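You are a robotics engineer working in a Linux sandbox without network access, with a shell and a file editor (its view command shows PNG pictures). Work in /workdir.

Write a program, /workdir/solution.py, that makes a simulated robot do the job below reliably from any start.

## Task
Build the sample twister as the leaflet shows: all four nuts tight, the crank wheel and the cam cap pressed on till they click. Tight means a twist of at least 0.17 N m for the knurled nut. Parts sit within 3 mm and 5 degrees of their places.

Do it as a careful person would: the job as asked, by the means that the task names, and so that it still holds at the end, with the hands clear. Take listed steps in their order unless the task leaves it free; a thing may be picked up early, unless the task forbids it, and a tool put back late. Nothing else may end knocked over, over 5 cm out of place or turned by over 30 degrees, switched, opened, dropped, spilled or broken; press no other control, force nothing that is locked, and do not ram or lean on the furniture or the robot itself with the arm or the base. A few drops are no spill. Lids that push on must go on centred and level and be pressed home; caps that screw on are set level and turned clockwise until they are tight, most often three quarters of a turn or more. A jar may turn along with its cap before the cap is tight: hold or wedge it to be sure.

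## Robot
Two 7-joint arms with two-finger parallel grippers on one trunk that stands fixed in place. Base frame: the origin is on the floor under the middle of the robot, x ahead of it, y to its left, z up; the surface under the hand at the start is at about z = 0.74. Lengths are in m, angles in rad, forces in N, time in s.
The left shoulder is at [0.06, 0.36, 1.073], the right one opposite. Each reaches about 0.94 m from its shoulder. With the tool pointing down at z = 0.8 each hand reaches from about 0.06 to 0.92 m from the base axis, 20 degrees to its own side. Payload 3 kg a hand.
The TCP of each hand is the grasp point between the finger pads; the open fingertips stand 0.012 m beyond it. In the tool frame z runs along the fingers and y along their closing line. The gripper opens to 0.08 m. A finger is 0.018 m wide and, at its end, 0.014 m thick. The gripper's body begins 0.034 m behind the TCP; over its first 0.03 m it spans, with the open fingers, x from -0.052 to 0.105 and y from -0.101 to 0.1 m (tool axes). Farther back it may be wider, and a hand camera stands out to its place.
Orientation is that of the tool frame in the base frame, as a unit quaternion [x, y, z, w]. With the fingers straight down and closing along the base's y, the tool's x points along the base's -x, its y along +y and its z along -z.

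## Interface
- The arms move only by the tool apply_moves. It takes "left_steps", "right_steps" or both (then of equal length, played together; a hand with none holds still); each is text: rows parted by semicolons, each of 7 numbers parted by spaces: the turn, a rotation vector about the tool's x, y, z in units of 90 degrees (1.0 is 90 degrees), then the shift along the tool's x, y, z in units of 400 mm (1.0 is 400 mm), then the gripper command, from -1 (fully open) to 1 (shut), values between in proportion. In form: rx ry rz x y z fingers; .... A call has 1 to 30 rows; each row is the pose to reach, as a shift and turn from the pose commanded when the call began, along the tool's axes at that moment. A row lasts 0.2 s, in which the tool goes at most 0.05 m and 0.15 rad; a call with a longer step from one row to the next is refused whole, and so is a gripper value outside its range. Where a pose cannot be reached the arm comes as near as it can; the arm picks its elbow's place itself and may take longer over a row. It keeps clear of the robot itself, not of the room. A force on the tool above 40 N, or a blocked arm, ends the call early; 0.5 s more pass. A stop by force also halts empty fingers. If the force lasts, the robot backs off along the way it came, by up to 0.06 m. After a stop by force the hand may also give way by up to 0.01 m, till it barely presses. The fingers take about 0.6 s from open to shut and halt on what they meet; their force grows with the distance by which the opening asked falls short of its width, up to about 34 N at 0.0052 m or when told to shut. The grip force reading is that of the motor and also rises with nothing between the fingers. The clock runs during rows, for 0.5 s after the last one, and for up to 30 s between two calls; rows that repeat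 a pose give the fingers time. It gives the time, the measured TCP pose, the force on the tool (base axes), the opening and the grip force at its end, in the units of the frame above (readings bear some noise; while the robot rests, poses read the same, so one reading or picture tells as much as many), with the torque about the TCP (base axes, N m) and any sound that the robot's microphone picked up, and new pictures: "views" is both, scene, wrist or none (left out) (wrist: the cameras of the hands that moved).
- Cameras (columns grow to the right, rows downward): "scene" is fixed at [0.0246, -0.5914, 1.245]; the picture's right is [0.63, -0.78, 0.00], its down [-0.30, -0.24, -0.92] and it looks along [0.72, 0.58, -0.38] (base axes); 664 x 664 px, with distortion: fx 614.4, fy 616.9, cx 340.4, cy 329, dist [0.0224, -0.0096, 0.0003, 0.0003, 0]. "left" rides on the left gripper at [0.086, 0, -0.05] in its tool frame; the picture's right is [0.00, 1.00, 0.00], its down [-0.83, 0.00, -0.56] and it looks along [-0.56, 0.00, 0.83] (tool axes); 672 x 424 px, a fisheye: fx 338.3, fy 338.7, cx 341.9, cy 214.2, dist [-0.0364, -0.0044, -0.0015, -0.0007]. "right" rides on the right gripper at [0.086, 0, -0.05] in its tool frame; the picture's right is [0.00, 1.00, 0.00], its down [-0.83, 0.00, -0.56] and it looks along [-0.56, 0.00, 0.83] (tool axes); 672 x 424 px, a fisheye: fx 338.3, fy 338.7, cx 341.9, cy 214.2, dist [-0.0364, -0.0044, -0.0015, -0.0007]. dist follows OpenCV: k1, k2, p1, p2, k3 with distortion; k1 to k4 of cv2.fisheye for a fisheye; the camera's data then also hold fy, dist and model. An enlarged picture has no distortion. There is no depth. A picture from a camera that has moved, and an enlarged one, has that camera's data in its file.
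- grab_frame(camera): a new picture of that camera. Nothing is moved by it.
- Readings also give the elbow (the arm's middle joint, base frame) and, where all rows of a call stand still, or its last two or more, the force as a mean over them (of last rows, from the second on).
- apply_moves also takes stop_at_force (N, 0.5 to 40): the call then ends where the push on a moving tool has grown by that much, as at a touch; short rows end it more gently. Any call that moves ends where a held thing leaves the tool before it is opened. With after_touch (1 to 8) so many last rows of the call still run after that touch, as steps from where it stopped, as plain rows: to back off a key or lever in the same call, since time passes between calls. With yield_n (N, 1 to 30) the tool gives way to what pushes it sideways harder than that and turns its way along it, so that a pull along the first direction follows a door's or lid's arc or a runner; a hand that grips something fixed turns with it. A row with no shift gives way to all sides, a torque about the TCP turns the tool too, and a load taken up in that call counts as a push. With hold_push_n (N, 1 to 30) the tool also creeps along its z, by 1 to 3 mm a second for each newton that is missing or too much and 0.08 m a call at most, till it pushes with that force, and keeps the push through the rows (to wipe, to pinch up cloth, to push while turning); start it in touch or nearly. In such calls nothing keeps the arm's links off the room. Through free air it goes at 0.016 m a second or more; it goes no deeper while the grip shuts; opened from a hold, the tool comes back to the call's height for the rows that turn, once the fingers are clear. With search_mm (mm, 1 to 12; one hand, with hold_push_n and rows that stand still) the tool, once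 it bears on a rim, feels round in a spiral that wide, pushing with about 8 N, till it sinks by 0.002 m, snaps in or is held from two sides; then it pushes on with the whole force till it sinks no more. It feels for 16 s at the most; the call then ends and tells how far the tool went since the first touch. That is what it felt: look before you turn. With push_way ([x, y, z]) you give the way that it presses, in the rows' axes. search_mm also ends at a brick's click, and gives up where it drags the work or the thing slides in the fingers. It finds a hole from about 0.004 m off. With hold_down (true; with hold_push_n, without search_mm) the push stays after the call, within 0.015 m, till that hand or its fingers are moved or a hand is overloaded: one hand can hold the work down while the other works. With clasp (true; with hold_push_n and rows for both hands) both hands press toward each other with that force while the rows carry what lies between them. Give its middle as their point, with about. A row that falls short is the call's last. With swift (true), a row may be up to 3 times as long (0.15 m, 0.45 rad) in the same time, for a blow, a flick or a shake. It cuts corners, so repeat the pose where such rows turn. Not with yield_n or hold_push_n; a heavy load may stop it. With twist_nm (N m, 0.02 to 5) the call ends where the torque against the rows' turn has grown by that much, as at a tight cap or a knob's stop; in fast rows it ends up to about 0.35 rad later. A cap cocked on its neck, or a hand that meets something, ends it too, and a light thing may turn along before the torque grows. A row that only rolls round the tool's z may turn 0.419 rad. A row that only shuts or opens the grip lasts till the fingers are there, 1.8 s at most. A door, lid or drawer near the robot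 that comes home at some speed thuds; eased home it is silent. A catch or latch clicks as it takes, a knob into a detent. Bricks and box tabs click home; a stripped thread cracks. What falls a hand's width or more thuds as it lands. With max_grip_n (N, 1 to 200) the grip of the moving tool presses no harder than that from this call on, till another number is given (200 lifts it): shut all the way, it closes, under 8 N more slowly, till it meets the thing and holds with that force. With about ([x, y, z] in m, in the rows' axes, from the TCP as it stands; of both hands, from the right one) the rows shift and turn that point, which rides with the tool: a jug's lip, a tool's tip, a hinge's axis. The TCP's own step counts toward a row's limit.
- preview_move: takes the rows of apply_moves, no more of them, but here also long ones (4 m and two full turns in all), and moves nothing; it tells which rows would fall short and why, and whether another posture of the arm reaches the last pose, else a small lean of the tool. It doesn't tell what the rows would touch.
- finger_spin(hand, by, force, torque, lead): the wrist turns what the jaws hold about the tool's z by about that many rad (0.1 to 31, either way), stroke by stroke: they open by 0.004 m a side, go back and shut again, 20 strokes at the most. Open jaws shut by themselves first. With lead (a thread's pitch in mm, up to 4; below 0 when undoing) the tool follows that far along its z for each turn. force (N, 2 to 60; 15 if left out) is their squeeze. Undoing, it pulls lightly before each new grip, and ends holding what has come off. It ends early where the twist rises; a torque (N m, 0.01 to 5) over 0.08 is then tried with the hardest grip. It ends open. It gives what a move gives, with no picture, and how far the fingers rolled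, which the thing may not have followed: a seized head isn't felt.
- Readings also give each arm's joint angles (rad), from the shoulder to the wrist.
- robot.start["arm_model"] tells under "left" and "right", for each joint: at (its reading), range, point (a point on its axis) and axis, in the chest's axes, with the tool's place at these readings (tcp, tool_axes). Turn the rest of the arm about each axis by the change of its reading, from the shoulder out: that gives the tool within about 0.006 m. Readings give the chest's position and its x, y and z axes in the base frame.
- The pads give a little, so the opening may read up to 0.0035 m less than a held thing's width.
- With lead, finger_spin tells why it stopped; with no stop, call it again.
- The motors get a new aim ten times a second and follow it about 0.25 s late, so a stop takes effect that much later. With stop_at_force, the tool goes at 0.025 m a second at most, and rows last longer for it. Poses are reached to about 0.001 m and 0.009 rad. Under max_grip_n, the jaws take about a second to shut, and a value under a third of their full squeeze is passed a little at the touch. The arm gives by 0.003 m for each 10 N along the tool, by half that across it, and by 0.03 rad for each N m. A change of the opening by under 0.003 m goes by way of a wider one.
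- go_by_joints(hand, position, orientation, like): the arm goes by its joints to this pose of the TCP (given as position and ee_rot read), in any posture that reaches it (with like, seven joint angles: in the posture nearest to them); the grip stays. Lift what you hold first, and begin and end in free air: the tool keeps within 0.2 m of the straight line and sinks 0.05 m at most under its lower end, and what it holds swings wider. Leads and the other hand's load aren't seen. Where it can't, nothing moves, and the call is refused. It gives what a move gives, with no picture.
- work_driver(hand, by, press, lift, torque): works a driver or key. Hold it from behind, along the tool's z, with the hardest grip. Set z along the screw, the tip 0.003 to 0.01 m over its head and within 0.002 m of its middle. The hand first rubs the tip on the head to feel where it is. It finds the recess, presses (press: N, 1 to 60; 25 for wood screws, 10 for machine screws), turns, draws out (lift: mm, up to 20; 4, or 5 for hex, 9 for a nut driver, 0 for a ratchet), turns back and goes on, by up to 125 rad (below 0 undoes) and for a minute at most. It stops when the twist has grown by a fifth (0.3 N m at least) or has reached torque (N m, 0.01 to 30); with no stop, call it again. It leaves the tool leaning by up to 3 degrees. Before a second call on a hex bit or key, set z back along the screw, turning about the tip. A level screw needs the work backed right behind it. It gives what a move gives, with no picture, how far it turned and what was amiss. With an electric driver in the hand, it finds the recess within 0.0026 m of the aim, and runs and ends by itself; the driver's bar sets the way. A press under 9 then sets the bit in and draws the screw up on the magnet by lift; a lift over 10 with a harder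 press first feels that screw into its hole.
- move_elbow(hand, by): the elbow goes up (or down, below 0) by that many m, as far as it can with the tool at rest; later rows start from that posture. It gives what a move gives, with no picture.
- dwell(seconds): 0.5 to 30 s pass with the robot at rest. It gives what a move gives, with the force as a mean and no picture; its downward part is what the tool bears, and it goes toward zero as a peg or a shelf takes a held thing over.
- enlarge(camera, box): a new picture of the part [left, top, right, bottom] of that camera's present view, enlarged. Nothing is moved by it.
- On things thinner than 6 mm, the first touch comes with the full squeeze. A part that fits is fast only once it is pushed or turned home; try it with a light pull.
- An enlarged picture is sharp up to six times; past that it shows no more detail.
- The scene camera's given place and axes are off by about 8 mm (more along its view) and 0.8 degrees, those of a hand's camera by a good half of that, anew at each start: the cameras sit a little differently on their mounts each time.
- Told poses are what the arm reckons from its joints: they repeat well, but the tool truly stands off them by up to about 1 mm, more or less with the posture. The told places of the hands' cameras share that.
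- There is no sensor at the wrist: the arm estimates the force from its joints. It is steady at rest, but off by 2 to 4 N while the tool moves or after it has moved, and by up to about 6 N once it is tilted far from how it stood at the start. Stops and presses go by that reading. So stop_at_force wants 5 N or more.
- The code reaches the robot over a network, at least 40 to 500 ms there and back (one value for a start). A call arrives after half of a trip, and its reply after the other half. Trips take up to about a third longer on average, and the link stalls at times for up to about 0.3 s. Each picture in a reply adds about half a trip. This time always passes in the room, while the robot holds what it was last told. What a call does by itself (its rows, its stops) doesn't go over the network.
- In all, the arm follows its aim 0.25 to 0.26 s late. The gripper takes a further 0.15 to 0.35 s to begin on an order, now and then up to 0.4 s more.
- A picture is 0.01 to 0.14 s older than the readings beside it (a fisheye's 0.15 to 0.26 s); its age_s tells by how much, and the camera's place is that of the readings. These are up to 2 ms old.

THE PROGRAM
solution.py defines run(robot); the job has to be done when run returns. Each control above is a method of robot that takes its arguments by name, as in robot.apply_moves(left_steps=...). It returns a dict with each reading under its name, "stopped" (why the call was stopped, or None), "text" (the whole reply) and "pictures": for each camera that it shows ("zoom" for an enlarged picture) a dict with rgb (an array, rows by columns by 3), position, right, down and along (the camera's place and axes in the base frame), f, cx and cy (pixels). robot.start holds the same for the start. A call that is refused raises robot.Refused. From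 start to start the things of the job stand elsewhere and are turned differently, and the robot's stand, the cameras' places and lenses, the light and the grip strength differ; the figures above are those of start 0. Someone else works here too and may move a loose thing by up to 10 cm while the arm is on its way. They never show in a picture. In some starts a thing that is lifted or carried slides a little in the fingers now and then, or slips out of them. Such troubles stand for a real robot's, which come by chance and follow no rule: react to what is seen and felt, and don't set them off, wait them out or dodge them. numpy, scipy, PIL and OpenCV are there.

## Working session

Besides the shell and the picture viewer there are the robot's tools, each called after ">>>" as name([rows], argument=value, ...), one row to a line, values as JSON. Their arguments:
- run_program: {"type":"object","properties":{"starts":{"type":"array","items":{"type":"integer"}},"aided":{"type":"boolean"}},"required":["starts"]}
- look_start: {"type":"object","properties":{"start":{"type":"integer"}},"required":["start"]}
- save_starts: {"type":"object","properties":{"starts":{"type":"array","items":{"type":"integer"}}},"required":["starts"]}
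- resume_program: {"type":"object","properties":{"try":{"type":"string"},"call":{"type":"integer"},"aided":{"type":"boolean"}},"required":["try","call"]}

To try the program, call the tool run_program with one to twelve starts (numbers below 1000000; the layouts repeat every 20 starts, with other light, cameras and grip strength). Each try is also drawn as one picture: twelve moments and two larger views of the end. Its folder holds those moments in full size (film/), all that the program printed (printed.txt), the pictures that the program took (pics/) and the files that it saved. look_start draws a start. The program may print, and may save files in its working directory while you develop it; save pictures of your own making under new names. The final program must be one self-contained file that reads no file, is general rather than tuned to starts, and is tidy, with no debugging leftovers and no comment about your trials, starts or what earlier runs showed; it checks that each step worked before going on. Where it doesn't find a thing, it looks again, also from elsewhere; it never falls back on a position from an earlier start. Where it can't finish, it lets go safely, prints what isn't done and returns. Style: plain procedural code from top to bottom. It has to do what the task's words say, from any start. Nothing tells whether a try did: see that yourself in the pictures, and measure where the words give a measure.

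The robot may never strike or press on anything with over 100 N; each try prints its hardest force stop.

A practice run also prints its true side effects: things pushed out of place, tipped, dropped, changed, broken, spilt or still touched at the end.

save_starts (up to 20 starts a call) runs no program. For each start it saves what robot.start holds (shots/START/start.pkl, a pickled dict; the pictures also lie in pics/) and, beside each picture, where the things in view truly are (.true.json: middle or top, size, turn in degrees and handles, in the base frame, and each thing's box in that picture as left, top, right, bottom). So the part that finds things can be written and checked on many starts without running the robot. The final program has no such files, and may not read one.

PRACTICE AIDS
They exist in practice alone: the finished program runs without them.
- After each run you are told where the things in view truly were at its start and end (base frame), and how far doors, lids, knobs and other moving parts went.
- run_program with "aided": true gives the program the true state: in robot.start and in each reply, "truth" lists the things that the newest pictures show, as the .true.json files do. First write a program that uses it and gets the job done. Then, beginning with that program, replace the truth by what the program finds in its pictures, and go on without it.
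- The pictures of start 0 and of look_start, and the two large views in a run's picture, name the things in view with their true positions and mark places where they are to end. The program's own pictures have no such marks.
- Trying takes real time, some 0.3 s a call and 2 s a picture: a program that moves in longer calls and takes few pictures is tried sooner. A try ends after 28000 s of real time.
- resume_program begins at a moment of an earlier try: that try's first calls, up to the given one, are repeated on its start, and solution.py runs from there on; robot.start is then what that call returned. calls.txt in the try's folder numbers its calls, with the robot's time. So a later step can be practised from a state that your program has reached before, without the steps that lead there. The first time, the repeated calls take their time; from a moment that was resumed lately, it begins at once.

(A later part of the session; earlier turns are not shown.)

```bash
cd /workdir; cat src/d_find.py src/e_bed.py
```

```text
# ---------------------------------------------------------------- looking over the bench

CLEAR = TABLE + 140      # with the TCP this high, an empty hand clears all that is on the bench


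def wrist_turn(hand, T):
    """A pose's yaw, counted from the middle of the range that the wrist can turn through.

    Of the pose that the hand is in, the last joint tells which end of that range it is nearer to."""
    joint = SIDE[hand] * (np.degrees(state["readings"][hand + "_joint angles"][6]) + 45)
    near = joint if np.allclose(T, tool(hand)) else 0
    return near + wrap(hand_yaw(T) + 65 * SIDE[hand] - near)


def route(hand, here, goal, clear=CLEAR):
    """The way up, across above everything on the bench, and down to goal."""
    if norm(goal[:2, 3] - here[:2, 3]) < 15 and norm(to_vector(inv(here) @ goal)[3:]) < 8:
        return [goal]
    turn = wrist_turn(hand, goal) - wrist_turn(hand, here)
    up, over = (raised(T, max(0, clear - T[2, 3])) for T in (here, goal))
    midway = hand_pose((up + over)[:3, 3] / 2, hand_yaw(here) + turn / 2)
    while not within_reach(hand, midway) and midway[0, 3] > 600:
        midway[0, 3] -= 10
    return [up, midway, over, goal]


def travel(hand, goal, rest=0, clear=CLEAR):
    return move(hand, *route(hand, tool(hand), goal, clear), rest=rest)


def rest_pose(hand):
    return hand_pose((560, 330 * SIDE[hand], TABLE + 320))


def take_turn(hand):
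    """Sends the other hand out of the way."""
    other = OTHER[hand]
    for _ in range(3):
        if norm(tool(other)[:3, 3] - rest_pose(other)[:3, 3]) < 20:
            return
        travel(other, rest_pose(other))
    raise Stuck(f"the {other} hand cannot get out of the way")


def view_pose(centre, distance, yaw=0, lean=0):
    """The tool pose from which the camera has centre in the middle of its view, as far as the wall allows."""
    turn = hand_pose((0, 0, 0), yaw, lean)
    return pose(np.minimum(centre - carry_points(turn @ CAMERA, (0, 0, distance)), (np.inf, 485, np.inf))) @ turn


def look_from(hand, T, centre=None, radius=None):
    take_turn(hand)
    travel(hand, T, rest=3)
    return take_picture(hand, centre, radius)


def bench_map(picture, image, height):
    """An image laid flat on a level plane, 2 mm a cell, and the places of its cells."""
    cells = np.stack(np.meshgrid(np.arange(500, 960, 2.0), np.arange(-560, 600, 2.0), [height]), -1)[:, :, 0]
    return sample(image, pixels_of(picture, cells)), cells


def balance_white(picture):
    """The green bench top is the largest and least red thing in view, so it sets the colour cast."""
    flat, _ = bench_map(picture, tints(picture), TABLE)
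    flat = flat[flat[..., 2] > 3.5]
    green = np.median(flat[flat[:, 0] < np.percentile(flat[:, 0], 45)], 0)
    state["white"][picture["hand"]] = green - np.float32((*TINTS["green"], 0))


def find_boards(overviews):
    """Each hand's overview shows the wooden board on its side."""
    state["boards"] = []
    for hand, picture in overviews.items():
        wood, cells = bench_map(picture, colour_mask(picture, "wood"), TABLE + BOARD)
        wood = (wood > 0.5) & (cells[..., 1] * SIDE[hand] > 0)
        wood = cv2.morphologyEx(wood.astype(np.uint8), cv2.MORPH_OPEN, np.ones((3, 3), np.uint8))
        count, labels, stats, _ = cv2.connectedComponentsWithStats(wood)
        if count > 1:
            largest = 1 + stats[1:, cv2.CC_STAT_AREA].argmax()
            middle, size, yaw = cv2.minAreaRect(cells[labels == largest][:, :2].astype(np.float32))
            state["boards"].append({"hand": hand, "pose": pose((*middle, TABLE + BOARD), rot("z", yaw)),
                                    "half": np.array(size) / 2 + 1})


def survey_bench(x):
    overviews = {hand: look_from(hand, hand_pose((x, 220 * SIDE[hand], TABLE + 330))) for hand in HANDS}
    for picture in overviews.values():
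        balance_white(picture)
    find_boards(overviews)
    return len(state["boards"]) == 2


def start_up(robot):
    state.clear()
    state.update(robot=robot, readings=dict(robot.start), heard="", things=[], boards=[], white={},
                 mount={hand: np.eye(4) for hand in HANDS}, fingers={hand: 80.0 for hand in HANDS},
                 gripped={hand: 0 for hand in HANDS},
                 lens={hand: robot.start["pictures"][hand] for hand in HANDS})


# ---------------------------------------------------------------- finding and following the parts

PARTS = {"right": ["block", "block", "shaft", "cover", "cover", "nut", "nut", "nut", "nut", "wheel"],
         "left": ["slide", "lever", "jaw", "cap", "spring"]}
ENOUGH = {"shaft": 0.3, "spring": 0.22, "jaw": 0.38}      # edge support that counts as seen, where it is not 0.45


def seen_well(thing):
    return thing["support"] > ENOUGH.get(thing["kind"], 0.45)


def detect(kind, picture, centre, radius, others, slack=ON_BENCH):
    """Upright parts of a kind that the picture shows round centre, the best seen first."""
    found = []
    for T in guess_poses(kind, picture, centre, radius, 8):
        thing = new_thing(kind, T, slack)
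        fit([thing], [picture], others)
        colour = colour_support(thing, picture, others)
        if seen_well(thing) and colour > 0.55:
            found.append((thing["support"] + 0.5 * colour, thing))
    chosen = []
    for _, thing in sorted(found, key=lambda entry: -entry[0]):
        if not any(overlap(thing, other) for other in chosen + list(others)):
            chosen.append(thing)
    return chosen


def inner_points(thing):
    """Points well inside of the solids of a thing, in the base frame."""
    return carry_points(thing["pose"], [a + share * (b - a) for _, a, b, _ in solids(SHAPES[thing["kind"]])
                                        for share in (0.25, 0.5, 0.75)])


def inside(shape, points, margin=0.0):
    """Which points lie in the solids of a shape, grown by margin."""
    within = np.zeros(len(points), bool)
    for form, a, b, radius in shape:
        if form in BOXES:
            within |= ((points > a - margin) & (points < b + margin)).all(1)
        elif form in RODS:
            height = norm(b - a)
            along = (points - a) @ (b - a) / height
            within |= (abs(along - height / 2) < height / 2 + margin) & (
                norm(points - a - along[:, None] * (b - a) / height, axis=1) < radius + margin)
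    return within


def overlap(one, other):
    return any(inside(SHAPES[a["kind"]], carry_points(inv(a["pose"]), inner_points(b))).mean() > 0.2
               for a, b in ((one, other), (other, one)))


def others_than(*things):
    return [other for other in state["things"] if not other["astray"] and not any(other is t for t in things)]


def loose_parts():
    return [thing for thing in others_than(state["bed"]) if not thing["fitted"]]


def survey_board(board, yaw):
    """Finds the parts on a board, and from five views of them the camera's seat on the hand."""
    hand, centre = board["hand"], board["pose"][:3, 3] + 10 * Z
    views = [(290, yaw, -10), (270, 60 * SIDE[hand], 0), (270, -60 * SIDE[hand], 0)]
    pictures = [look_from(hand, view_pose(centre, *view), centre, 180) for view in views]
    parts = []
    for kind in dict.fromkeys(PARTS[hand]):
        if kind not in AXIS_HEIGHT:
            found = detect(kind, pictures[0], centre, 160, parts, ON_BENCH + (0, 0, 8, 0, 0, 0))
            parts += found[:PARTS[hand].count(kind)]
    for part in parts:
        eye, place = camera_pose(pictures[0])[:3, 3], part["pose"][:3, 3]
        place = eye + (place - eye) * (TABLE + BOARD - eye[2]) / (place[2] - eye[2])
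        place[2] = bench_height(place)[0]
        part.update(pose=pose(place, rot("z", yaw_of(part["pose"]))), slack=ON_BENCH * (3, 3, 1, 1, 1, 1))
    if len(parts) < 3:
        return False
    fit(parts, pictures, reaches=(12, 10, 8, 6, 4, 2.5, 1.2, 0.7), wobble=0.3, calibrate=True)
    parts = [dict(part, slack=ON_BENCH) for part in parts if seen_well(part)]
    if len(parts) < 3:
        state["mount"][hand] = np.eye(4)
        return False
    middle = np.mean([part["pose"][:3, 3] for part in parts], 0) * (0, 1, 1) + (min(centre[0], 740), 0, 10)
    near = [look_from(hand, view_pose(middle, 175, turn), middle, 110) for turn in (-90 * SIDE[hand], 0)]
    fit(parts, pictures + near, wobble=0.3, calibrate=True)
    for picture in pictures:
        for kind in dict.fromkeys(PARTS[hand]):
            missing = PARTS[hand].count(kind) - sum(part["kind"] == kind for part in parts)
            if missing:
                parts += detect(kind, picture, centre, 170, parts)[:missing]
    for kind in PARTS[hand]:
        if sum(part["kind"] == kind for part in parts) < PARTS[hand].count(kind):
            parts.append(dict(new_thing(kind, board["pose"]), astray=True))
    state["things"] += parts
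    return True


def follow(thing, picture, others, radius):
    """Fits a thing to a picture that should show it. False if it is not within radius of its place."""
    trial = dict(thing)
    fit([trial], [picture], others)
    if trial["support"] < 0.6 or norm(trial["pose"][:3, 3] - thing["pose"][:3, 3]) > 3:
        found = detect(thing["kind"], picture, thing["pose"][:3, 3], radius, others)
        trial = max([trial] + found[:1], key=lambda t: t["support"])
    if seen_well(trial):
        poses = [trial["pose"] @ twin for twin in twins(thing["kind"])]
        thing.update(pose=max(poses, key=lambda T: np.trace(inv(thing["pose"]) @ T)), support=trial["support"])
    return seen_well(trial)


@cache
def own_surface(kind):
    return np.vstack([outline(SHAPES[kind], 1e4 * way, 3)[0] for way in (Z, (X + Y) / 2)])


def surface_points(thing):
    return np.vstack([carry_points(thing["pose"], own_surface(thing["kind"])), inner_points(thing)])


def collides(T, width, things, margin=1.0):
    """Whether the hand at pose T, with its fingers open to width, would touch a thing or the bench."""
    shape = gripper_shape(width)
    tips = carry_points(T, corners(shape))
    if (tips[:, 2] < bench_height(tips) + margin).any():
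        return True
    near = [thing for thing in things if norm(thing["pose"][:2, 3] - T[:2, 3]) < 320]
    return any(inside(shape, carry_points(inv(T), surface_points(thing)), margin).any()
               or inside(SHAPES[thing["kind"]], carry_points(inv(thing["pose"]), tips), margin).any()
               for thing in near)


# ---------------------------------------------------------------- step 1: the bed

# Where the hands can hold the bed: by the front rail, the abutment, the end rail or a stud.
BED_HOLDS = ([("left", hand_pose((-66, -44.5, 30), yaw), 30) for yaw in (0, 180)]
             + [("left", hand_pose((-11.5, 0, 36), 0), 46)]
             + [("left", hand_pose((-134, -20, 30 + lean / 10), 90, lean), 30) for lean in (0, 12, 24)]
             + [("right", hand_pose((125, -30, 72), yaw), 30) for yaw in (0, 180)]
             + [("right", hand_pose((125, -30, 72), 90, lean), 30) for lean in (12, 24)])
BED_DRAG = 95.0          # the mean distance of the bed's friction from its middle


def bed_riders():
    return [thing for thing in state["things"] if thing["fitted"]]


def put_bed(T):
    """Notes a new pose of the bed and of all that is fitted to it."""
    change = T @ inv(state["bed"]["pose"])
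    for thing in [state["bed"]] + bed_riders():
        thing["pose"] = change @ thing["pose"]


def measure_bed(picture):
    """The best fit of the bed to a picture, in its last place or near it, with its parts in the way."""
    bed, trials = state["bed"], []
    for T in [bed["pose"]] + guess_poses("bed", picture, bed["pose"][:3, 3], 130, 6):
        riders = [dict(rider, pose=T @ inv(bed["pose"]) @ rider["pose"]) for rider in bed_riders()]
        trials.append(dict(bed, pose=T, slack=ON_BENCH))
        fit(trials[-1:], [picture], loose_parts() + riders)
    return max(trials, key=lambda trial: trial["support"])


def locate_bed(hand):
    """Measures the bed's pose. Where it is not in its last place, looks for it from all sides."""
    bed = state["bed"]
    for shift, yaw in ((0, 0), (0, 55), (0, -55), (130, 0), (-130, 0), (130, -55), (-130, 55)):
        centre = bed["pose"][:3, 3] + (0, shift, 20)
        view = view_pose(np.minimum(centre, (770, 900, 900)), 290, yaw, -10)
        trial = measure_bed(look_from(hand, view, centre, 190))
        if seen_well(trial):
            log('located', brief(bed), brief(trial))
            put_bed(trial["pose"])
            return
    raise Stuck("the bed is not to be seen")


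def obstacle_points(things):
    """Points on the boards' edges and on the things."""
    side = np.c_[np.linspace(-1, 1, 60), np.ones(60), np.zeros(60)]
    square = np.vstack([side @ rot("z", yaw) for yaw in (0, 90, 180, 270)])
    edges = [carry_points(board["pose"], square * (*board["half"], 0)) for board in state["boards"]]
    return np.vstack(edges + [surface_points(thing)[::3] for thing in things])


def bed_miss(T):
    """How far the bed's ends are from their places. It belongs across the bench between the boards,
    with its tall studs near the front, out of the way of the hand that fetches the blocks."""
    middle = np.mean([b["pose"][1, 3] - SIDE[b["hand"]] * b["half"].min() for b in state["boards"]])
    off = carry_points(T, [(-95, 0, 0), (95, 0, 0)])[:, :2] - [(665, middle + 100), (643, middle - 90)]
    return np.hypot(np.maximum(off[:, 0], -1.5 * off[:, 0]), 0.5 * off[:, 1]).sum()


def plan_drag():
    """The straight pull on one of the bed's holds that takes it nearest to its place, as bed poses."""
    start, obstacles = state["bed"]["pose"], obstacle_points(others_than(state["bed"]))

    def room(T):
        return (abs(carry_points(inv(T), obstacles)[:, :2]) - (145, 52)).max(1).min()

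    best, least, least_room = None, bed_miss(start) - 8, min(8, room(start))
    for hand, hold, width in BED_HOLDS:
        if collides(start @ hold, width, others_than(state["bed"])):
            continue
        homeward = (shoulder(hand) - (start @ hold)[:3, 3]) * (1, 1, 0)
        for heading in range(-42, 43, 6):
            step, path = 6 * rot("z", heading) @ homeward / norm(homeward), [start]
            by_friction = abs(step @ (start @ hold)[:3, 1]) < 3.5
            while (len(path) < (9 if by_friction else 36) and within_reach(hand, path[-1] @ hold)
                   and abs(wrap(hand_yaw(path[-1] @ hold) + 30 * SIDE[hand])) < 115 and room(path[-1]) >= least_room):
                if bed_miss(path[-1]) < least - 1:
                    best, least = (hand, hold, width, list(path)), bed_miss(path[-1])
                grip = (path[-1] @ hold)[:3, 3]
                arm = (grip - path[-1][:3, 3]) * (1, 1, 0)
                turn = np.degrees(np.cross(arm, step)[2] / (BED_DRAG ** 2 + arm @ arm))
                path.append(pose(grip + step, rot("z", turn)) @ pose(-grip) @ path[-1])
    return best


def draw_bed_near():
    """Slides the bed, which is too heavy to lift, to where both hands can work on it."""
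    hand = "left"
    for _ in range(12):
        locate_bed(hand)
        plan = plan_drag() if bed_miss(state["bed"]["pose"]) > 28 else None
        if plan is None:
            break
        hand, hold, width, path = plan
        take_turn(hand)
        set_fingers(hand, width)
        travel(hand, raised(path[0] @ hold, 35))
        if not move(hand, path[0] @ hold, step=5, stop_at_force=8) and set_fingers(hand, 0) > 2:
            rise = 2 * (hand == "right")
            if not move(hand, *[raised(T @ hold, rise) for T in path[1:]]):
                ease_off(hand, raised(path[-1] @ hold, rise))
            put_bed(min(path, key=lambda T: norm((T @ hold - tool(hand))[:2, 3])))
        set_fingers(hand, width)
        move(hand, raised(tool(hand), 35))
    if bed_miss(state["bed"]["pose"]) > 90:
        raise Stuck("the bed could not be drawn within reach")
```

```bash
cd /workdir; cat src/f_lost.py src/i_build.py
```

```text
# ---------------------------------------------------------------- finding a part that lies anyhow

REGIONS = [(x, y) for x in (660, 850) for y in (-460, -270, -80, 110, 300, 490)]
FROM_FRONT, FROM_BEHIND = (70, 0, -70), (110, 170, 228)      # the right hand's yaws for three views
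FLIPS = [rot("x", roll) for roll in (0, 90, 180, 270)] + [rot("y", 180), rot("z", 180)]


def on_bench(points, margin=0):
    """Which points lie over the free bench top, short of the leaflet and the wall."""
    x, y = points[..., 0], points[..., 1]
    return (x > 545 + margin) & (x < np.where(y > 170, 930, 1040) - margin) & (abs(y - 35) < 595 - margin)


def lookalikes(kind, things):
    """The things that may show the colour of a kind of part."""
    showing = {"brass": ("nut", "jaw", "shaft"), "red": ("wheel",), "blue": ("bed", "slide")}
    return [thing for thing in things if thing["kind"] in showing.get(LOOKS[kind][0], SHAPES)]


def stray_spots(kind, pictures, centre, others):
    """The places round centre that show a part's colour from all sides, though nothing known is there."""
    steps = np.arange(-140, 141, 4.0)
    cells = np.stack(np.meshgrid(centre[0] + steps, centre[1] + steps, TABLE + np.arange(5, 110, 4.0)), -1)
    coloured, stray = 0, 0
    for picture in pictures:
        where, eye = cells_of(picture, pixels_of(picture, cells)), camera_pose(picture)[:3, 3]
        behind = eye + (cells - eye) * (eye[2] - TABLE) / (eye[2] - cells[..., 2:])
        coloured += colour_mask(picture, LOOKS[kind][0])[where]
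        stray += colour_mask(picture, LOOKS[kind][0], lookalikes(kind, others))[where] * on_bench(behind)
    over_bed = (abs(carry_points(inv(state["bed"]["pose"]), cells)[..., :2]) < (170, 70)).all(-1)
    votes = stray * (coloured / 3) ** 6 * (coloured > 1) * (over_bed | (cells[..., 2] < TABLE + 55))
    spots = []
    for _ in range(3):
        density = gaussian_filter(votes, radius_of(kind) / 10)
        spot = cells[np.unravel_index(density.argmax(), density.shape)]
        for _ in range(4):
            near = norm(cells - spot, axis=-1) < radius_of(kind) + 6
            spot = (votes[near] @ cells[near] + 1e-6 * spot) / (votes[near].sum() + 1e-6)
        if votes[near].sum() > 15:
            spots.append(spot)
        votes[near] = 0
    return spots


@cache
def edge_templates(kind):
    """Lines of sight all round a part, and for each 50 edge points that it shows, with their directions."""
    height = np.linspace(-0.997, 0.997, 300)
    angle = np.arange(300) * np.pi * (3 - np.sqrt(5))
    sights = np.c_[np.sqrt(1 - height ** 2)[:, None] * np.c_[np.cos(angle), np.sin(angle)], height]
    templates = []
    for eye in middle_of(kind) + 230 * sights:
        points, ways = outline(SHAPES[kind], eye, 1.5)
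        shown = np.flatnonzero(~hidden(SHAPES[kind], points, eye))
        templates.append(np.c_[points - middle_of(kind), ways][shown[np.linspace(0, len(shown) - 1, 50).astype(int)]])
    return sights, np.array(templates, np.float32)


def score_maps(kind, picture, spot, reach, others):
    """What an edge point earns at each pixel, by its direction: much on an edge, little on the bench."""
    def distance_from(mask):
        return cv2.distanceTransform((mask == 0).astype(np.uint8), cv2.DIST_L2, 3) / scale

    scale = picture["f"] / norm(camera_pose(picture)[:3, 3] - spot)
    near_colour = distance_from(colour_mask(picture, LOOKS[kind][0], lookalikes(kind, others))) < 3
    bench = colour_mask(picture, "green") + colour_mask(picture, "wood")
    bench += colour_mask(picture, "blue") * (kind != "slide")
    penalty = np.clip(distance_from(bench == 0) - 1, 0, 8) / 8
    edges = edge_maps(picture, kind, scale, reach)
    return np.array([(m * np.where(near_colour, 0.4, 0.15) - 100 * penalty).astype(np.int8) for m in edges])


def pose_scores(kind, turns, places, pictures, maps):
    """How well a part fits the pictures with its middle at each of the places, turned by turns."""
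    sights, templates = edge_templates(kind)
    scores = np.zeros(len(places))
    for picture, earned in zip(pictures, maps):
        camera = camera_pose(picture)
        template = templates[(np.einsum("nij,ni->nj", turns, camera[:3, 3] - places) @ sights.T).argmax(1)]
        to_camera = turns.transpose(0, 2, 1) @ camera[:3, :3]
        seen = template[..., :3] @ to_camera + carry_points(inv(camera), places)[:, None]
        pixels = project(picture, seen)
        run = project(picture, seen + template[..., 3:] @ to_camera) - pixels
        scores += earned[(edge_direction(run), *cells_of(picture, pixels))].mean(1) / 100 / len(pictures)
    lowest = (turns[:, 2] @ (corners(SHAPES[kind]) - middle_of(kind)).T).min(1) + places[:, 2]
    return scores - np.maximum(TABLE - 2 - lowest, 0) / 20


def likely_poses(kind, pictures, spot, others):
    """Poses round a spot that fit the pictures well: random ones, bettered by ever smaller changes."""
    random = np.random.default_rng(0)
    radius = radius_of(kind)
    turns = Rotation.random(4000, random_state=0).as_matrix()
    places = spot + random.normal(size=(len(turns), 3)) * (1 + radius / 12)
    for reach, count in ((3, 240), (3, 80), (1.2, 50)):
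        maps = [score_maps(kind, picture, spot, reach, others) for picture in pictures]
        scores = np.concatenate([pose_scores(kind, turns[i:i + 1000], places[i:i + 1000], pictures, maps)
                                 for i in range(0, len(turns), 1000)])
        kept = np.argsort(-scores)[:count]
        turns, places, scores = turns[kept], places[kept], scores[kept]
        for size in np.geomspace(1.5, 0.3, 60) * reach:
            new_turns = Rotation.from_rotvec(random.normal(size=(count, 3)) * size / radius).as_matrix() @ turns
            new_places = places + random.normal(size=(count, 3)) * size * 0.6
            new_scores = pose_scores(kind, new_turns, new_places, pictures, maps)
            better = new_scores > scores
            turns[better], places[better], scores[better] = new_turns[better], new_places[better], new_scores[better]
        if count > 50:
            turns, places = np.vstack([turns @ flip for flip in FLIPS]), np.vstack([places] * len(FLIPS))
    chosen = []
    for i in np.argsort(-scores):
        T = pose(places[i], turns[i]) @ pose(-middle_of(kind))
        if len(chosen) < 8 and not any(same_place(kind, T, c, 4, 15) for c in chosen):
            chosen.append(T)
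    return chosen


def misfit(thing, picture, others):
    """The share of the stray colour round a thing that the thing does not account for."""
    stray = colour_mask(picture, LOOKS[thing["kind"]][0], lookalikes(thing["kind"], others))
    own, around = (shadow(picture, SHAPES[thing["kind"]], thing["pose"], grow) for grow in (0.7, 6))
    return 1 - stray[own].sum() / (stray[around].sum() + 1)


def resting(T, kind):
    """A part's pose, shifted so that it rests on the origin."""
    middle = carry_points(T, middle_of(kind))
    return pose((-middle[0], -middle[1], -carry_points(T, corners(SHAPES[kind]))[:, 2].min())) @ T


def lying_flat(kind, T):
    """The nearest pose in which a part lies flat on the bench."""
    axis = T[:3, abs(T[2, :3]).argmax()]
    wanted = Z * np.sign(axis[2])
    if kind in ROUND and abs(T[2, ROUND[kind]]) < 0.5:
        axis = T[:3, ROUND[kind]]
        wanted = axis * (1, 1, 0)
    turn = Rotation.align_vectors([wanted], [axis])[0].as_matrix()
    middle = carry_points(T, middle_of(kind))
    return pose((*middle[:2], bench_height(middle)[0])) @ resting(pose(turn=turn) @ T, kind)


def measure_lie(kind, pictures, spot, others):
    """The best fit of a part at a spot, whichever way up it lies, with a liking for flat lies; or None."""
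    alike = [other for other in others if LOOKS[other["kind"]][0] == LOOKS[kind][0]]
    trials, best = [new_thing(kind, T, FREE) for T in likely_poses(kind, pictures, spot, others)], None
    for _ in range(3):
        for thing in trials:
            fit([thing], pictures, others, reaches=(2.5, 1.2, 0.7), wobble=0.2)
            thing["merit"] = (thing["support"] * (1 if thing["slack"] is FREE else 1.1)
                              - np.mean([misfit(thing, picture, others) for picture in pictures]))
            if not (best and best["merit"] > thing["merit"] or any(overlap(thing, other) for other in alike)):
                best = thing
        flipped = [best["pose"] @ pose(middle_of(kind), flip) @ pose(-middle_of(kind)) for flip in FLIPS if best]
        trials = [new_thing(kind, T, FREE) for T in flipped] + [new_thing(kind, lying_flat(kind, T)) for T in flipped]
    return best


def three_views(spot, distance, radius, yaws):
    hand = "left" if spot[1] > 20 else "right"
    yaws = sorted((-SIDE[hand] * yaw for yaw in yaws), key=lambda yaw: yaw * wrap(yaws[1] - hand_yaw(tool(hand))))
    return [look_from(hand, view_pose(spot, distance, yaw), spot, radius) for yaw in yaws]


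def inspect(part, spot, yaws=FROM_FRONT):
    """Measures a part at a spot from three sides. False if it is not there."""
    kind, others = part["kind"], others_than(part)
    pictures = three_views(spot, 232, radius_of(kind) + 25, yaws)
    found = measure_lie(kind, pictures, spot, others)
    log('inspect', kind, spot, found and (brief(found), round(float(found["merit"]), 2), found["pose"][2, :3]))
    if found is None or found["merit"] < ENOUGH.get(kind, 0.45):
        return False
    part.update(pose=found["pose"], support=found["support"], astray=False)
    return True


def review(pictures, centre):
    """Follows the loose parts round centre, which may have been knocked. Gives those that have gone."""
    near = [thing for thing in loose_parts() if norm((thing["pose"][:3, 3] - centre)[:2]) < 130]
    for thing in near:
        trial = dict(thing, slack=ON_BENCH)
        fit([trial], pictures, others_than(thing), wobble=0.2)
        log('review', brief(thing), brief(trial)) if trial['support'] < 0.55 else 0
        thing.update({"pose": trial["pose"]} if seen_well(trial) else {"astray": True})
    return [thing for thing in near if thing["astray"]]


def find_part(part):
    """Looks for a part round its last place, and then all over the bench."""
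    hint = part["pose"][:3, 3]
    regions = sorted(REGIONS, key=lambda region: norm(region - hint[:2]))
    areas = [(hint, FROM_FRONT), (hint, FROM_BEHIND)] + [(region, FROM_FRONT) for region in regions]
    part["astray"] = True
    for centre, yaws in areas + areas:
        centre = np.array([np.clip(centre[0], 620, 850), centre[1], TABLE + 20])
        pictures = three_views(centre, 290, 175, yaws)
        sought = sorted([part] + review(pictures, centre), key=lambda thing: -radius_of(thing["kind"]))
        for thing in sought + sought[:-1]:
            for spot in stray_spots(thing["kind"], pictures, centre, others_than()) if thing["astray"] else ():
                if inspect(thing, spot, yaws):
                    break
        if not part["astray"]:
            return
    raise Stuck(f"a {part['kind']} is not to be found")


def release(part):
    """Opens the hand that has lost a part."""
    for hand in HANDS:
        if state["gripped"][hand]:
            part["pose"] = tool(hand)
        if state["fingers"][hand] == 0:
            set_fingers(hand, opening(hand) + 10 * (opening(hand) > 2))
    part.pop("held", None)


# ---------------------------------------------------------------- the leaflet's steps

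LEVER_SEAT = (0, PIN, 39.1)
STEPS = ([("right", "block", "bed", (x, 0, DECK)) for x in (60, 125)]
         + [("right", "shaft", "bed", (92.5, 0, 60))]
         + [("right", "cover", "bed", (x, 0, 60)) for x in (60, 125)]
         + [("right", "nut", "bed", (x, y, 82)) for x, y in STUDS]
         + [("right", "wheel", "bed", (154.8, 0, 60)),
            ("left", "slide", "bed", (-91.8, -11.1, DECK)),
            ("left", "spring", "bed", (-35.8, 0, 25.8)),
            ("left", "jaw", "slide", (0, 4.2, 36)),
            ("left", "lever", "slide", LEVER_SEAT),
            ("left", "cap", "slide", (0, PIN, 52.5))])


def next_part(hand, kind):
    """The loose part of a kind that lies nearest to the robot and to the bed."""
    return min((t for t in state["things"] if t["kind"] == kind and not t["fitted"]),
               key=lambda t: (t["astray"], t["pose"][0, 3] + SIDE[hand] * t["pose"][1, 3]))


def thing_of(kind):
    return next(thing for thing in state["things"] if thing["kind"] == kind)


def prepare():
    """Finds the boards, the parts and the bed, and draws the bed near."""
    if not any(survey_bench(x) for x in (600, 560, 650)):
        raise Stuck("the two boards are not to be seen")
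    for board in state["boards"]:
        if not any(survey_board(board, yaw) for yaw in (0, 25, -25)):
            raise Stuck("the parts on a board are not to be seen")
    state["cradles"] = [surface_points(thing)[::4] for thing in others_than() if thing["kind"] in AXIS_HEIGHT]
    state["bed"] = new_thing("bed", pose((840, 40, TABLE), rot("z", -90)))
    state["things"].append(state["bed"])
    draw_bed_near()


def clear_hands():
    """Lays down what a hand may still hold, and takes both hands away."""
    for hand, part in product(HANDS, state["things"]):
        if state["gripped"][hand] and "held" in part:
            with suppress(Lost, Stuck):
                put_aside(hand, part)
    for hand in HANDS:
        state["gripped"][hand] = 0
        with suppress(Stuck):
            take_turn(hand)


def run(robot):
    start_up(robot)
    to_fit = [kind for _, kind, _, _ in STEPS]
    try:
        prepare()
        for hand, steps in groupby(STEPS, key=lambda step: step[0]):
            locate_bed(hand)
            for _, kind, base, place in steps:
                mount(hand, next_part(hand, kind), thing_of(base), place)
                to_fit.remove(kind)
        if straighten("left", thing_of("lever"), thing_of("slide"), LEVER_SEAT):
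            print("The twister is built.")
        else:
            print("All parts are fitted, but the lever does not point the right way.")
    except (Stuck, robot.Refused) as trouble:
        print(f"Stopped: {trouble}. Not fitted: {', '.join(to_fit)}.")
    clear_hands()
```

```bash
cd /workdir; cat src/g_grip.py
```

```text
# ---------------------------------------------------------------- picking up

# How each part is gripped to be fitted: the TCP in the part's frame, the hand's yaws there with the
# best one first, the width between the pads, and the fingers' opening on their way to it and from it.
GRIPS = {
    "block": ((0, 0, 34), (90,), 20, 34),
    "cover": ((0, 0, 24), (90,), 20, 34),
    "shaft": ((0, 0, 5), (180, 0), 14, 30),
    "nut": ((0, 0, 14.5), (90,), 24.4, 38),
    "wheel": ((6.2, 0, 5), (180,), 58, 74),
    "slide": ((0, 0, 34), (0, 180), 58, 74),
    "spring": ((0, 0, 8.5), (0,), 19.2, 32),
    "jaw": ((0, -2.8, 18.5), (90,), 50, 64),
    "lever": ((0, 0, 16), (90, 270), 30, 44),
    "cap": ((0, 0, 16), (90,), 18, 32),
}
CLOSE_UP = np.array([6, 6, 0.7, 0.15, 0.15, 6])


def choose_grip(hand, part, lie):
    """The grip for fitting a part that has the pose lie, and the twin that it is gripped as; or None."""
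    place, yaws, _, width = GRIPS[part["kind"]]
    choices = []
    for rank, yaw in enumerate(yaws):
        for twin in twins(part["kind"]):
            grip = twin @ hand_pose(place, yaw)
            T = lie @ grip
            if T[2, 2] < -0.975 and within_reach(hand, T):
                cost = max(abs(wrap(hand_yaw(T) + 15 * SIDE[hand])), 20) + 100 * rank + 2e4 * (1 + T[2, 2])
                choices.append((cost, grip, twin))
    for _, grip, twin in sorted(choices, key=lambda choice: choice[0]):
        if not collides(lie @ grip, width, others_than(part)):
            return grip, twin
    return None


def take_hold(hand, part, grip, thickness):
    """Comes down on a part and shuts the fingers on it."""
    T = part["pose"] @ grip
    if norm(to_vector(inv(tool(hand)) @ T)[3:]) > 20 or move(hand, raised(T, 30), rest=1):
        raise Lost
    if move(hand, T, step=5, stop_at_force=8) or abs(set_fingers(hand, 0) - thickness + 1) > 3.5:
        raise Lost
    part["held"], state["gripped"][hand] = inv(grip), opening(hand)


def pick_up(hand, part, grip):
    """Looks at a part from close by and grips it to be fitted."""
    kind = part["kind"]
    _, _, thickness, width = GRIPS[kind]
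    set_fingers(hand, width)
    middle = carry_points(part["pose"], middle_of(kind))
    picture = look_from(hand, raised(part["pose"] @ grip, 60), middle, radius_of(kind) + 30)
    part["slack"] = CLOSE_UP
    if not follow(part, picture, others_than(part), 25) or collides(part["pose"] @ grip, width, others_than(part), 0):
        raise Lost
    log('close', brief(part))
    take_hold(hand, part, grip, thickness)


def let_go(hand, part, width):
    set_fingers(hand, width)
    part.pop("held", None)
    move(hand, raised(tool(hand), 60), step=20, rest=3)


# ---------------------------------------------------------------- setting up a part that lies badly

# Where else each part can be pinched: the closing line, the width, and points between the pads.
PINCHES = {
    "block": [(X, 20, [(0, y, z) for y in (-34, -20, 20, 34) for z in (10, 34)] + [(0, 0, 10), (0, 0, 24)]),
              (Z, 44, [(0, y, 22) for y in (-34, -22, 22, 34)])],
    "cover": [(X, 20, [(0, y, 11) for y in (-34, -22, 22, 34)] + [(0, 0, 17)]),
              (Z, 22, [(0, y, 11) for y in (-34, -22, 22, 34)])],
    "shaft": [(Y, 14, [(0, 0, 0)]), (Y, 26, [(-32, 0, 0), (32, 0, 0)])],
    "nut": [(X, 24.4, [(0, 0, z) for z in (7.3, 10, 12.5)]), (Z, 15.6, [(0, 0, 7.8)])],
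    "wheel": [(Y, 58, [(6.2, 0, 0), (8.6, 0, 0)])],
    "slide": [(Y, 58, [(x, 0, z) for x in (-26, 0, 26) for z in (10, 26)]),
              (X, 75, [(0, y, z) for y in (-18, 0, 18) for z in (10, 26)]),
              (Z, 52, [(x, 20, 26) for x in (-20, 0, 26)])],
    "spring": [(Y, 19.2, [(x, 0, 0) for x in (-7, 0, 7)]), (X, 34.4, [(0, 0, 0)])],
    "jaw": [(X, 50, [(0, y, 9.5) for y in (-2.5, 2.5)]), (Y, 13.2, [(x, 0, 9.5) for x in (-17, 0, 17)]),
            (Z, 15.8, [(x, y, 7.9) for x in (-17, 0, 17) for y in (-2.5, 2.5)])],
    "lever": [(X, 30, [(0, 0, 6.7)]), (X, 14, [(0, -40, 7)]), (Z, 13.4, [(0, 0, 6.7)])],
    "cap": [(X, 18, [(0, 0, z) for z in (5, 7.5, 10)]), (Z, 15.6, [(0, 0, 7.8)])],
}

# The ways to put a part down on the way to upright: the side that points up, the number of further
# moves that it then takes, and how many degrees off that lie it may be let go.
BAR_LIES = [(Z, 0, 18), (Y, 1, 6), (-Y, 1, 6), (X, 2, 12), (-X, 2, 12), (-Z, 2, 18)]
LIES = {
    "block": BAR_LIES,
    "cover": BAR_LIES,
    "shaft": [(Z, 0, 0)],
    "nut": [(Z, 0, 24), (Y, 1, 18), (-Y, 1, 18), (-Z, 2, 18)],
    "wheel": [(Z, 0, 6), (X, 1, 24)],
    "slide": [(Z, 0, 12), (X, 1, 12), (-X, 1, 12), (Y, 1.5, 12), (-Y, 1.5, 12)],
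    "spring": [(Z, 0, 30)],
    "jaw": [(Z, 0, 24), (Y, 1, 24), (-Y, 1, 24)],
    "lever": [(Z, 0, 12)],
    "cap": [(Z, 0, 24), (Y, 1, 18), (-Y, 1, 18), (-Z, 2, 18)],
}


@cache
def pinch_grips(kind):
    """All grips on a part, in its frame, with their widths and with how poor they are."""
    grips, widths, costs = [], [], []
    for axis, width, points in PINCHES[kind]:
        for point, closing, ahead in product(points, (axis, -axis), circle(axis, 60)):
            turn = np.c_[np.cross(closing, ahead), closing, ahead]
            for aside, back in product((-4, 0, 4), (2, 5, 8)):
                grips.append(pose(point + turn @ (aside, 0, -back), turn))
                widths.append(width)
                costs.append(abs(aside) + (back - 2) ** 2 + norm(point - middle_of(kind)) / 4)
    return np.array(grips), np.array(widths), np.array(costs)


def lowest_points(poses, points):
    return np.concatenate([(batch[:, 2, :3] @ points.T).min(1) + batch[:, 2, 3]
                           for batch in np.array_split(poses, len(poses) // 2000 + 1)])


def ways_to_turn(kind, T, below=3):
    """Yields the ways to take a part that lies at T and to put it down, the best first.

    Each has the grip and its width; for a level bench at the origin, the hand's pose as it lets go and
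    the pose that the part then sinks into; and the number of further moves, which is under below."""
    grips, widths, grip_costs = pinch_grips(kind)
    hand_points = corners(gripper_shape(widths.max() + 8))
    moves, ways = [], [np.zeros((0, 3))]
    for twin in twins(kind):
        picks = T @ twin @ grips
        usable = np.flatnonzero((picks[:, 2, 2] < -0.45) & (abs(picks[:, 2, 1]) < 0.6))
        usable = usable[lowest_points(picks[usable], hand_points) > bench_height(T[:3, 3])[0] + 1]
        pick_costs = grip_costs + 40 * picks[:, 2, 2] + 80 * abs(picks[:, 2, 1]) - 20 * twin[2, 2] * (kind == "wheel")
        for (up, further, most), axis in product(LIES[kind], (X, Y, Z)):
            chosen = usable[abs(grips[usable, :3, 1] @ axis) > 0.9]
            if further < below and up @ axis == 0 and len(chosen):
                lie = pose(turn=np.array([axis, np.cross(up, axis), up]))
                for tilt in range(-most, most + 1, 6):
                    drop = resting(pose(turn=rot("x", tilt)) @ lie, kind)
                    places = drop @ grips[chosen]
                    good = (places[:, 2, 2] < -0.3) & (lowest_points(places, hand_points) > 2)
                    costs = 150 * further + 2 * abs(tilt) + pick_costs[chosen] + 40 * places[:, 2, 2]
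                    ways.append(np.c_[costs, chosen, np.full(len(chosen), len(moves))][good])
                    moves.append((twin, drop, resting(lie, kind), further))
    ways = np.vstack(ways)
    for _, i, j in ways[np.argsort(ways[:, 0])].astype(int):
        twin, drop, lie, further = moves[j]
        yield twin @ grips[i], widths[i], drop @ grips[i], lie @ inv(twin), further


def taken_places(part):
    """Where on the bench there is something other than a part."""
    return KDTree(np.vstack([surface_points(thing)[::3] for thing in others_than(part)] + state["cradles"])[:, :2])


def roominess(hand, spots, taken):
    """How good places are to work at: with room round them and near the middle of a hand's side."""
    spots = spots[..., :2]
    return np.minimum(taken.query(spots)[0], 100) - 0.15 * norm(spots - (700, 150 * SIDE[hand]), axis=-1)


def free_spots(hand, taken):
    """The best level places to put a part down at."""
    spots = np.array([(x, y * SIDE[hand], 0.0) for x in range(620, 831, 15) for y in range(-120, 481, 15)])
    spots[:, 2] = bench_height(spots)
    level = np.all([bench_height(spots + 30 * way) == spots[:, 2] for way in circle(Z, 8)], 0)
    merit = roominess(hand, spots, taken)
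    merit[~level | [not within_reach(hand, hand_pose(spot + (15, 0, 10))) for spot in spots]] = -np.inf
    chosen = []
    for _ in range(6):
        chosen.append(spots[merit.argmax()])
        merit[norm(spots - chosen[-1], axis=1) < 60] = -np.inf
    return chosen


def has_room(kind, T, taken):
    points = carry_points(T, np.vstack([own_surface(kind)[::3], corners(SHAPES[kind], 8)]))
    return np.ptp(bench_height(points)) == 0 and on_bench(points, 25).all() and taken.query(points[:, :2])[0].min() > 5


def hand_fits(hand, T, width, things):
    """Whether a hand can come straight down to T, and stays off the leaflet and the wall."""
    x, y, _ = carry_points(T, corners(gripper_shape(width))).T
    return (within_reach(hand, T) and not ((y > 620) | (y > 170) & (x > 925)).any()
            and not any(collides(raised(T, height), width, things) for height in (0, 12, 28)))


def can_go_on(fitter, part, T, further):
    """Whether a part that is put down at T can be taken for its next move."""
    if further == 0:
        return choose_grip(fitter, part, T) is not None
    picks = [(T @ grip, thickness) for grip, thickness, *_ in islice(ways_to_turn(part["kind"], T, further), 0, 40, 2)]
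    return any(pick[0, 2] > -0.3 and abs(wrist_turn(hand, pick)) < 160
               and hand_fits(hand, pick, min(thickness + 16, 80), others_than(part))
               for pick, thickness in picks for hand in HANDS)


def plan_turn(fitter, part, skip):
    """How to move a part so that it stands upright where the fitter's hand can take it, or nearer to that."""
    kind, others, taken = part["kind"], others_than(part), taken_places(part)
    frames = [(rank / 3, pose(spot, rot("z", yaw)))
              for rank, spot in enumerate(free_spots(fitter, taken)) for yaw in range(0, 360, 30)]
    deadline, tried, fits = time.process_time() + 60, set(), {}
    for grip, thickness, place, lie, further in ways_to_turn(kind, part["pose"]):
        pick, width = part["pose"] @ grip, min(thickness + 16, 80)
        for hand in (fitter, OTHER[fitter]):
            gist = hand, further, *np.round(5 * np.r_[pick[:3, 1], pick[:3, 2], place[:3, 2]])
            if gist in tried or time.process_time() > deadline:
                continue
            if (hand, grip.tobytes()) not in fits:
                fits[hand, grip.tobytes()] = hand_fits(hand, pick, width, others + [part])
            if not fits[hand, grip.tobytes()]:
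                continue
            tried.add(gist)
            way_there = route(hand, tool(hand), pick)
            if not can_follow(hand, way_there):
                continue
            costs = [rank + abs(wrist_turn(hand, T @ place)) / 150 - 2 * (T @ place)[0, 2] for rank, T in frames]
            for _, frame in (frames[i] for i in np.argsort(costs)):
                if (has_room(kind, frame @ lie, taken) and hand_fits(hand, frame @ place, width, others)
                        and can_go_on(fitter, part, frame @ lie, further)
                        and can_follow(hand, way_there + route(hand, pick, frame @ place, CLEAR + radius_of(kind)))):
                    if skip == 0:
                        return hand, grip, thickness, frame @ place, frame @ lie
                    skip -= 1
                    break
    return None


def turn_over(part, hand, grip, thickness, T, rest):
    """Takes a part with a grip and lets it go at the hand's pose T, so that it sinks into the pose rest."""
    log('turn', hand, thickness, 'pick', (part["pose"] @ grip)[:3, 2:].T.ravel(), 'place', T[:3, 2:].T.ravel(), rest[2, :3])
    width = min(thickness + 16, 80)
    take_turn(hand)
    set_fingers(hand, width)
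    travel(hand, raised(part["pose"] @ grip, 40))
    take_hold(hand, part, grip, thickness)
    move(hand, raised(tool(hand), 20), step=10)
    travel(hand, raised(T, 12), rest=1, clear=CLEAR + radius_of(part["kind"]))
    move(hand, raised(T, -0.5), step=3, stop_at_force=6)
    part["pose"] = rest
    let_go(hand, part, width)
    if not inspect(part, carry_points(rest, middle_of(part["kind"]))):
        raise Lost


def clashes(thing, others):
    """How many points of a thing lie in others or in the boards, and points of the others in it."""
    points = surface_points(thing)
    return (points[:, 2] < bench_height(points) - 3).sum() + sum(
        inside(SHAPES[a["kind"]], carry_points(inv(a["pose"]), surface_points(b)), -1).sum()
        for other in others for a, b in ((thing, other), (other, thing)))


def free_shifts(fitter, part):
    """The straight shifts for which a part has a free way, those that give it most room first."""
    others, taken, shifts = others_than(part), taken_places(part), []
    allowed = clashes(part, others) + 2
    for way in circle(Z, 16):
        for length in range(5, 131, 5):
            moved = dict(part, pose=pose(length * way) @ part["pose"])
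            if clashes(moved, others) > allowed or not on_bench(surface_points(moved), 15).all():
                break
            middle = carry_points(moved["pose"], middle_of(part["kind"]))
            if length in (35, 65, 95, 125) and (way[0] < -0.5 or within_reach(fitter, hand_pose(middle))):
                shifts.append((roominess(fitter, middle, taken) - 0.1 * length, (length - 5) * way))
    return [shift for _, shift in sorted(shifts, key=lambda entry: -entry[0])]


def ways_to_push(fitter, part):
    """Yields hands, poses from which their shut fingers might push a part, and the shifts to push it by."""
    points = surface_points(part)
    middle = carry_points(part["pose"], middle_of(part["kind"]))
    hands = sorted(HANDS, key=lambda hand: -SIDE[hand] * middle[1])
    heights = [height for height in (4, 11, 18) if height < np.ptp(points[:, 2]) - 1]
    for aside, shift in product((0, 9, -9, 18, -18), free_shifts(fitter, part)):
        way = shift / norm(shift)
        aim = middle + aside * np.cross(Z, way)
        in_line = points[abs(np.cross(points - aim, way)[:, 2]) < 12]
        heading = np.degrees(np.arctan2(way[1], way[0]))
        yaws = sorted(range(-150, 181, 30), key=lambda yaw: (abs(yaw) > 90, abs(wrap(2 * (yaw - heading)))))
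        for lean, height, hand, yaw in product((0, 30, -25), heights, hands, yaws) if len(in_line) else ():
            run_up = 20 + ((aim - in_line) @ way).max()
            tip = np.r_[aim[:2], points[:, 2].min() + height + abs(lean) / 6] - run_up * way
            yield hand, hand_pose(tip, yaw, lean) @ pose(-FINGERTIP * Z), shift


def push_aside(fitter, part):
    """Pushes a part to a place with more room. Tells whether there was a way to."""
    others = others_than(part)
    for hand, start, shift in ways_to_push(fitter, part):
        way = shift / norm(shift)
        path = [pose(share * (shift + 10 * way)) @ start for share in np.linspace(0, 1, 6)]
        if (hand_fits(hand, start, 0, [part]) and all(hand_fits(hand, T, 0, others) for T in path)
                and can_follow(hand, route(hand, tool(hand), start) + path[-1:])):
            log('nudge', hand, start[:3, 3], shift, start[:3, 2], round(hand_yaw(start)))
            take_turn(hand)
            set_fingers(hand, 0)
            travel(hand, raised(start, 40))
            if not move(hand, start, step=5, stop_at_force=8):
                move(hand, path[-1], step=5, stop_at_force=12)
            move(hand, pose(-5 * way) @ tool(hand), raised(tool(hand), 60), step=20)
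            part["pose"] = pose(shift) @ part["pose"]
            find_part(part)
            return True
    return False


def clear_neighbour(fitter, part, distance):
    """Takes away the nearest loose part within a distance of a part. Tells whether there was one to take."""
    surface = KDTree(surface_points(part))
    gaps = [(surface.query(surface_points(other))[0].min(), other) for other in loose_parts()
            if other is not part and other["kind"] not in AXIS_HEIGHT]
    for gap, other in sorted(gaps, key=lambda entry: entry[0]):
        if gap < distance and (plan := plan_turn(fitter, other, 0)):
            try:
                turn_over(other, *plan)
            except Lost:
                release(other)
                find_part(other)
            return True
    return False


def put_aside(hand, part):
    """Lays a held part down at a free place."""
    spot = free_spots(hand, taken_places(part))[0]
    T = pose(spot) @ resting(tool(hand) @ part["held"], part["kind"]) @ inv(part["held"])
    travel(hand, raised(T, 15), clear=CLEAR + radius_of(part["kind"]))
    move(hand, T, step=3, stop_at_force=6)
    let_go(hand, part, opening(hand) + 14)
```

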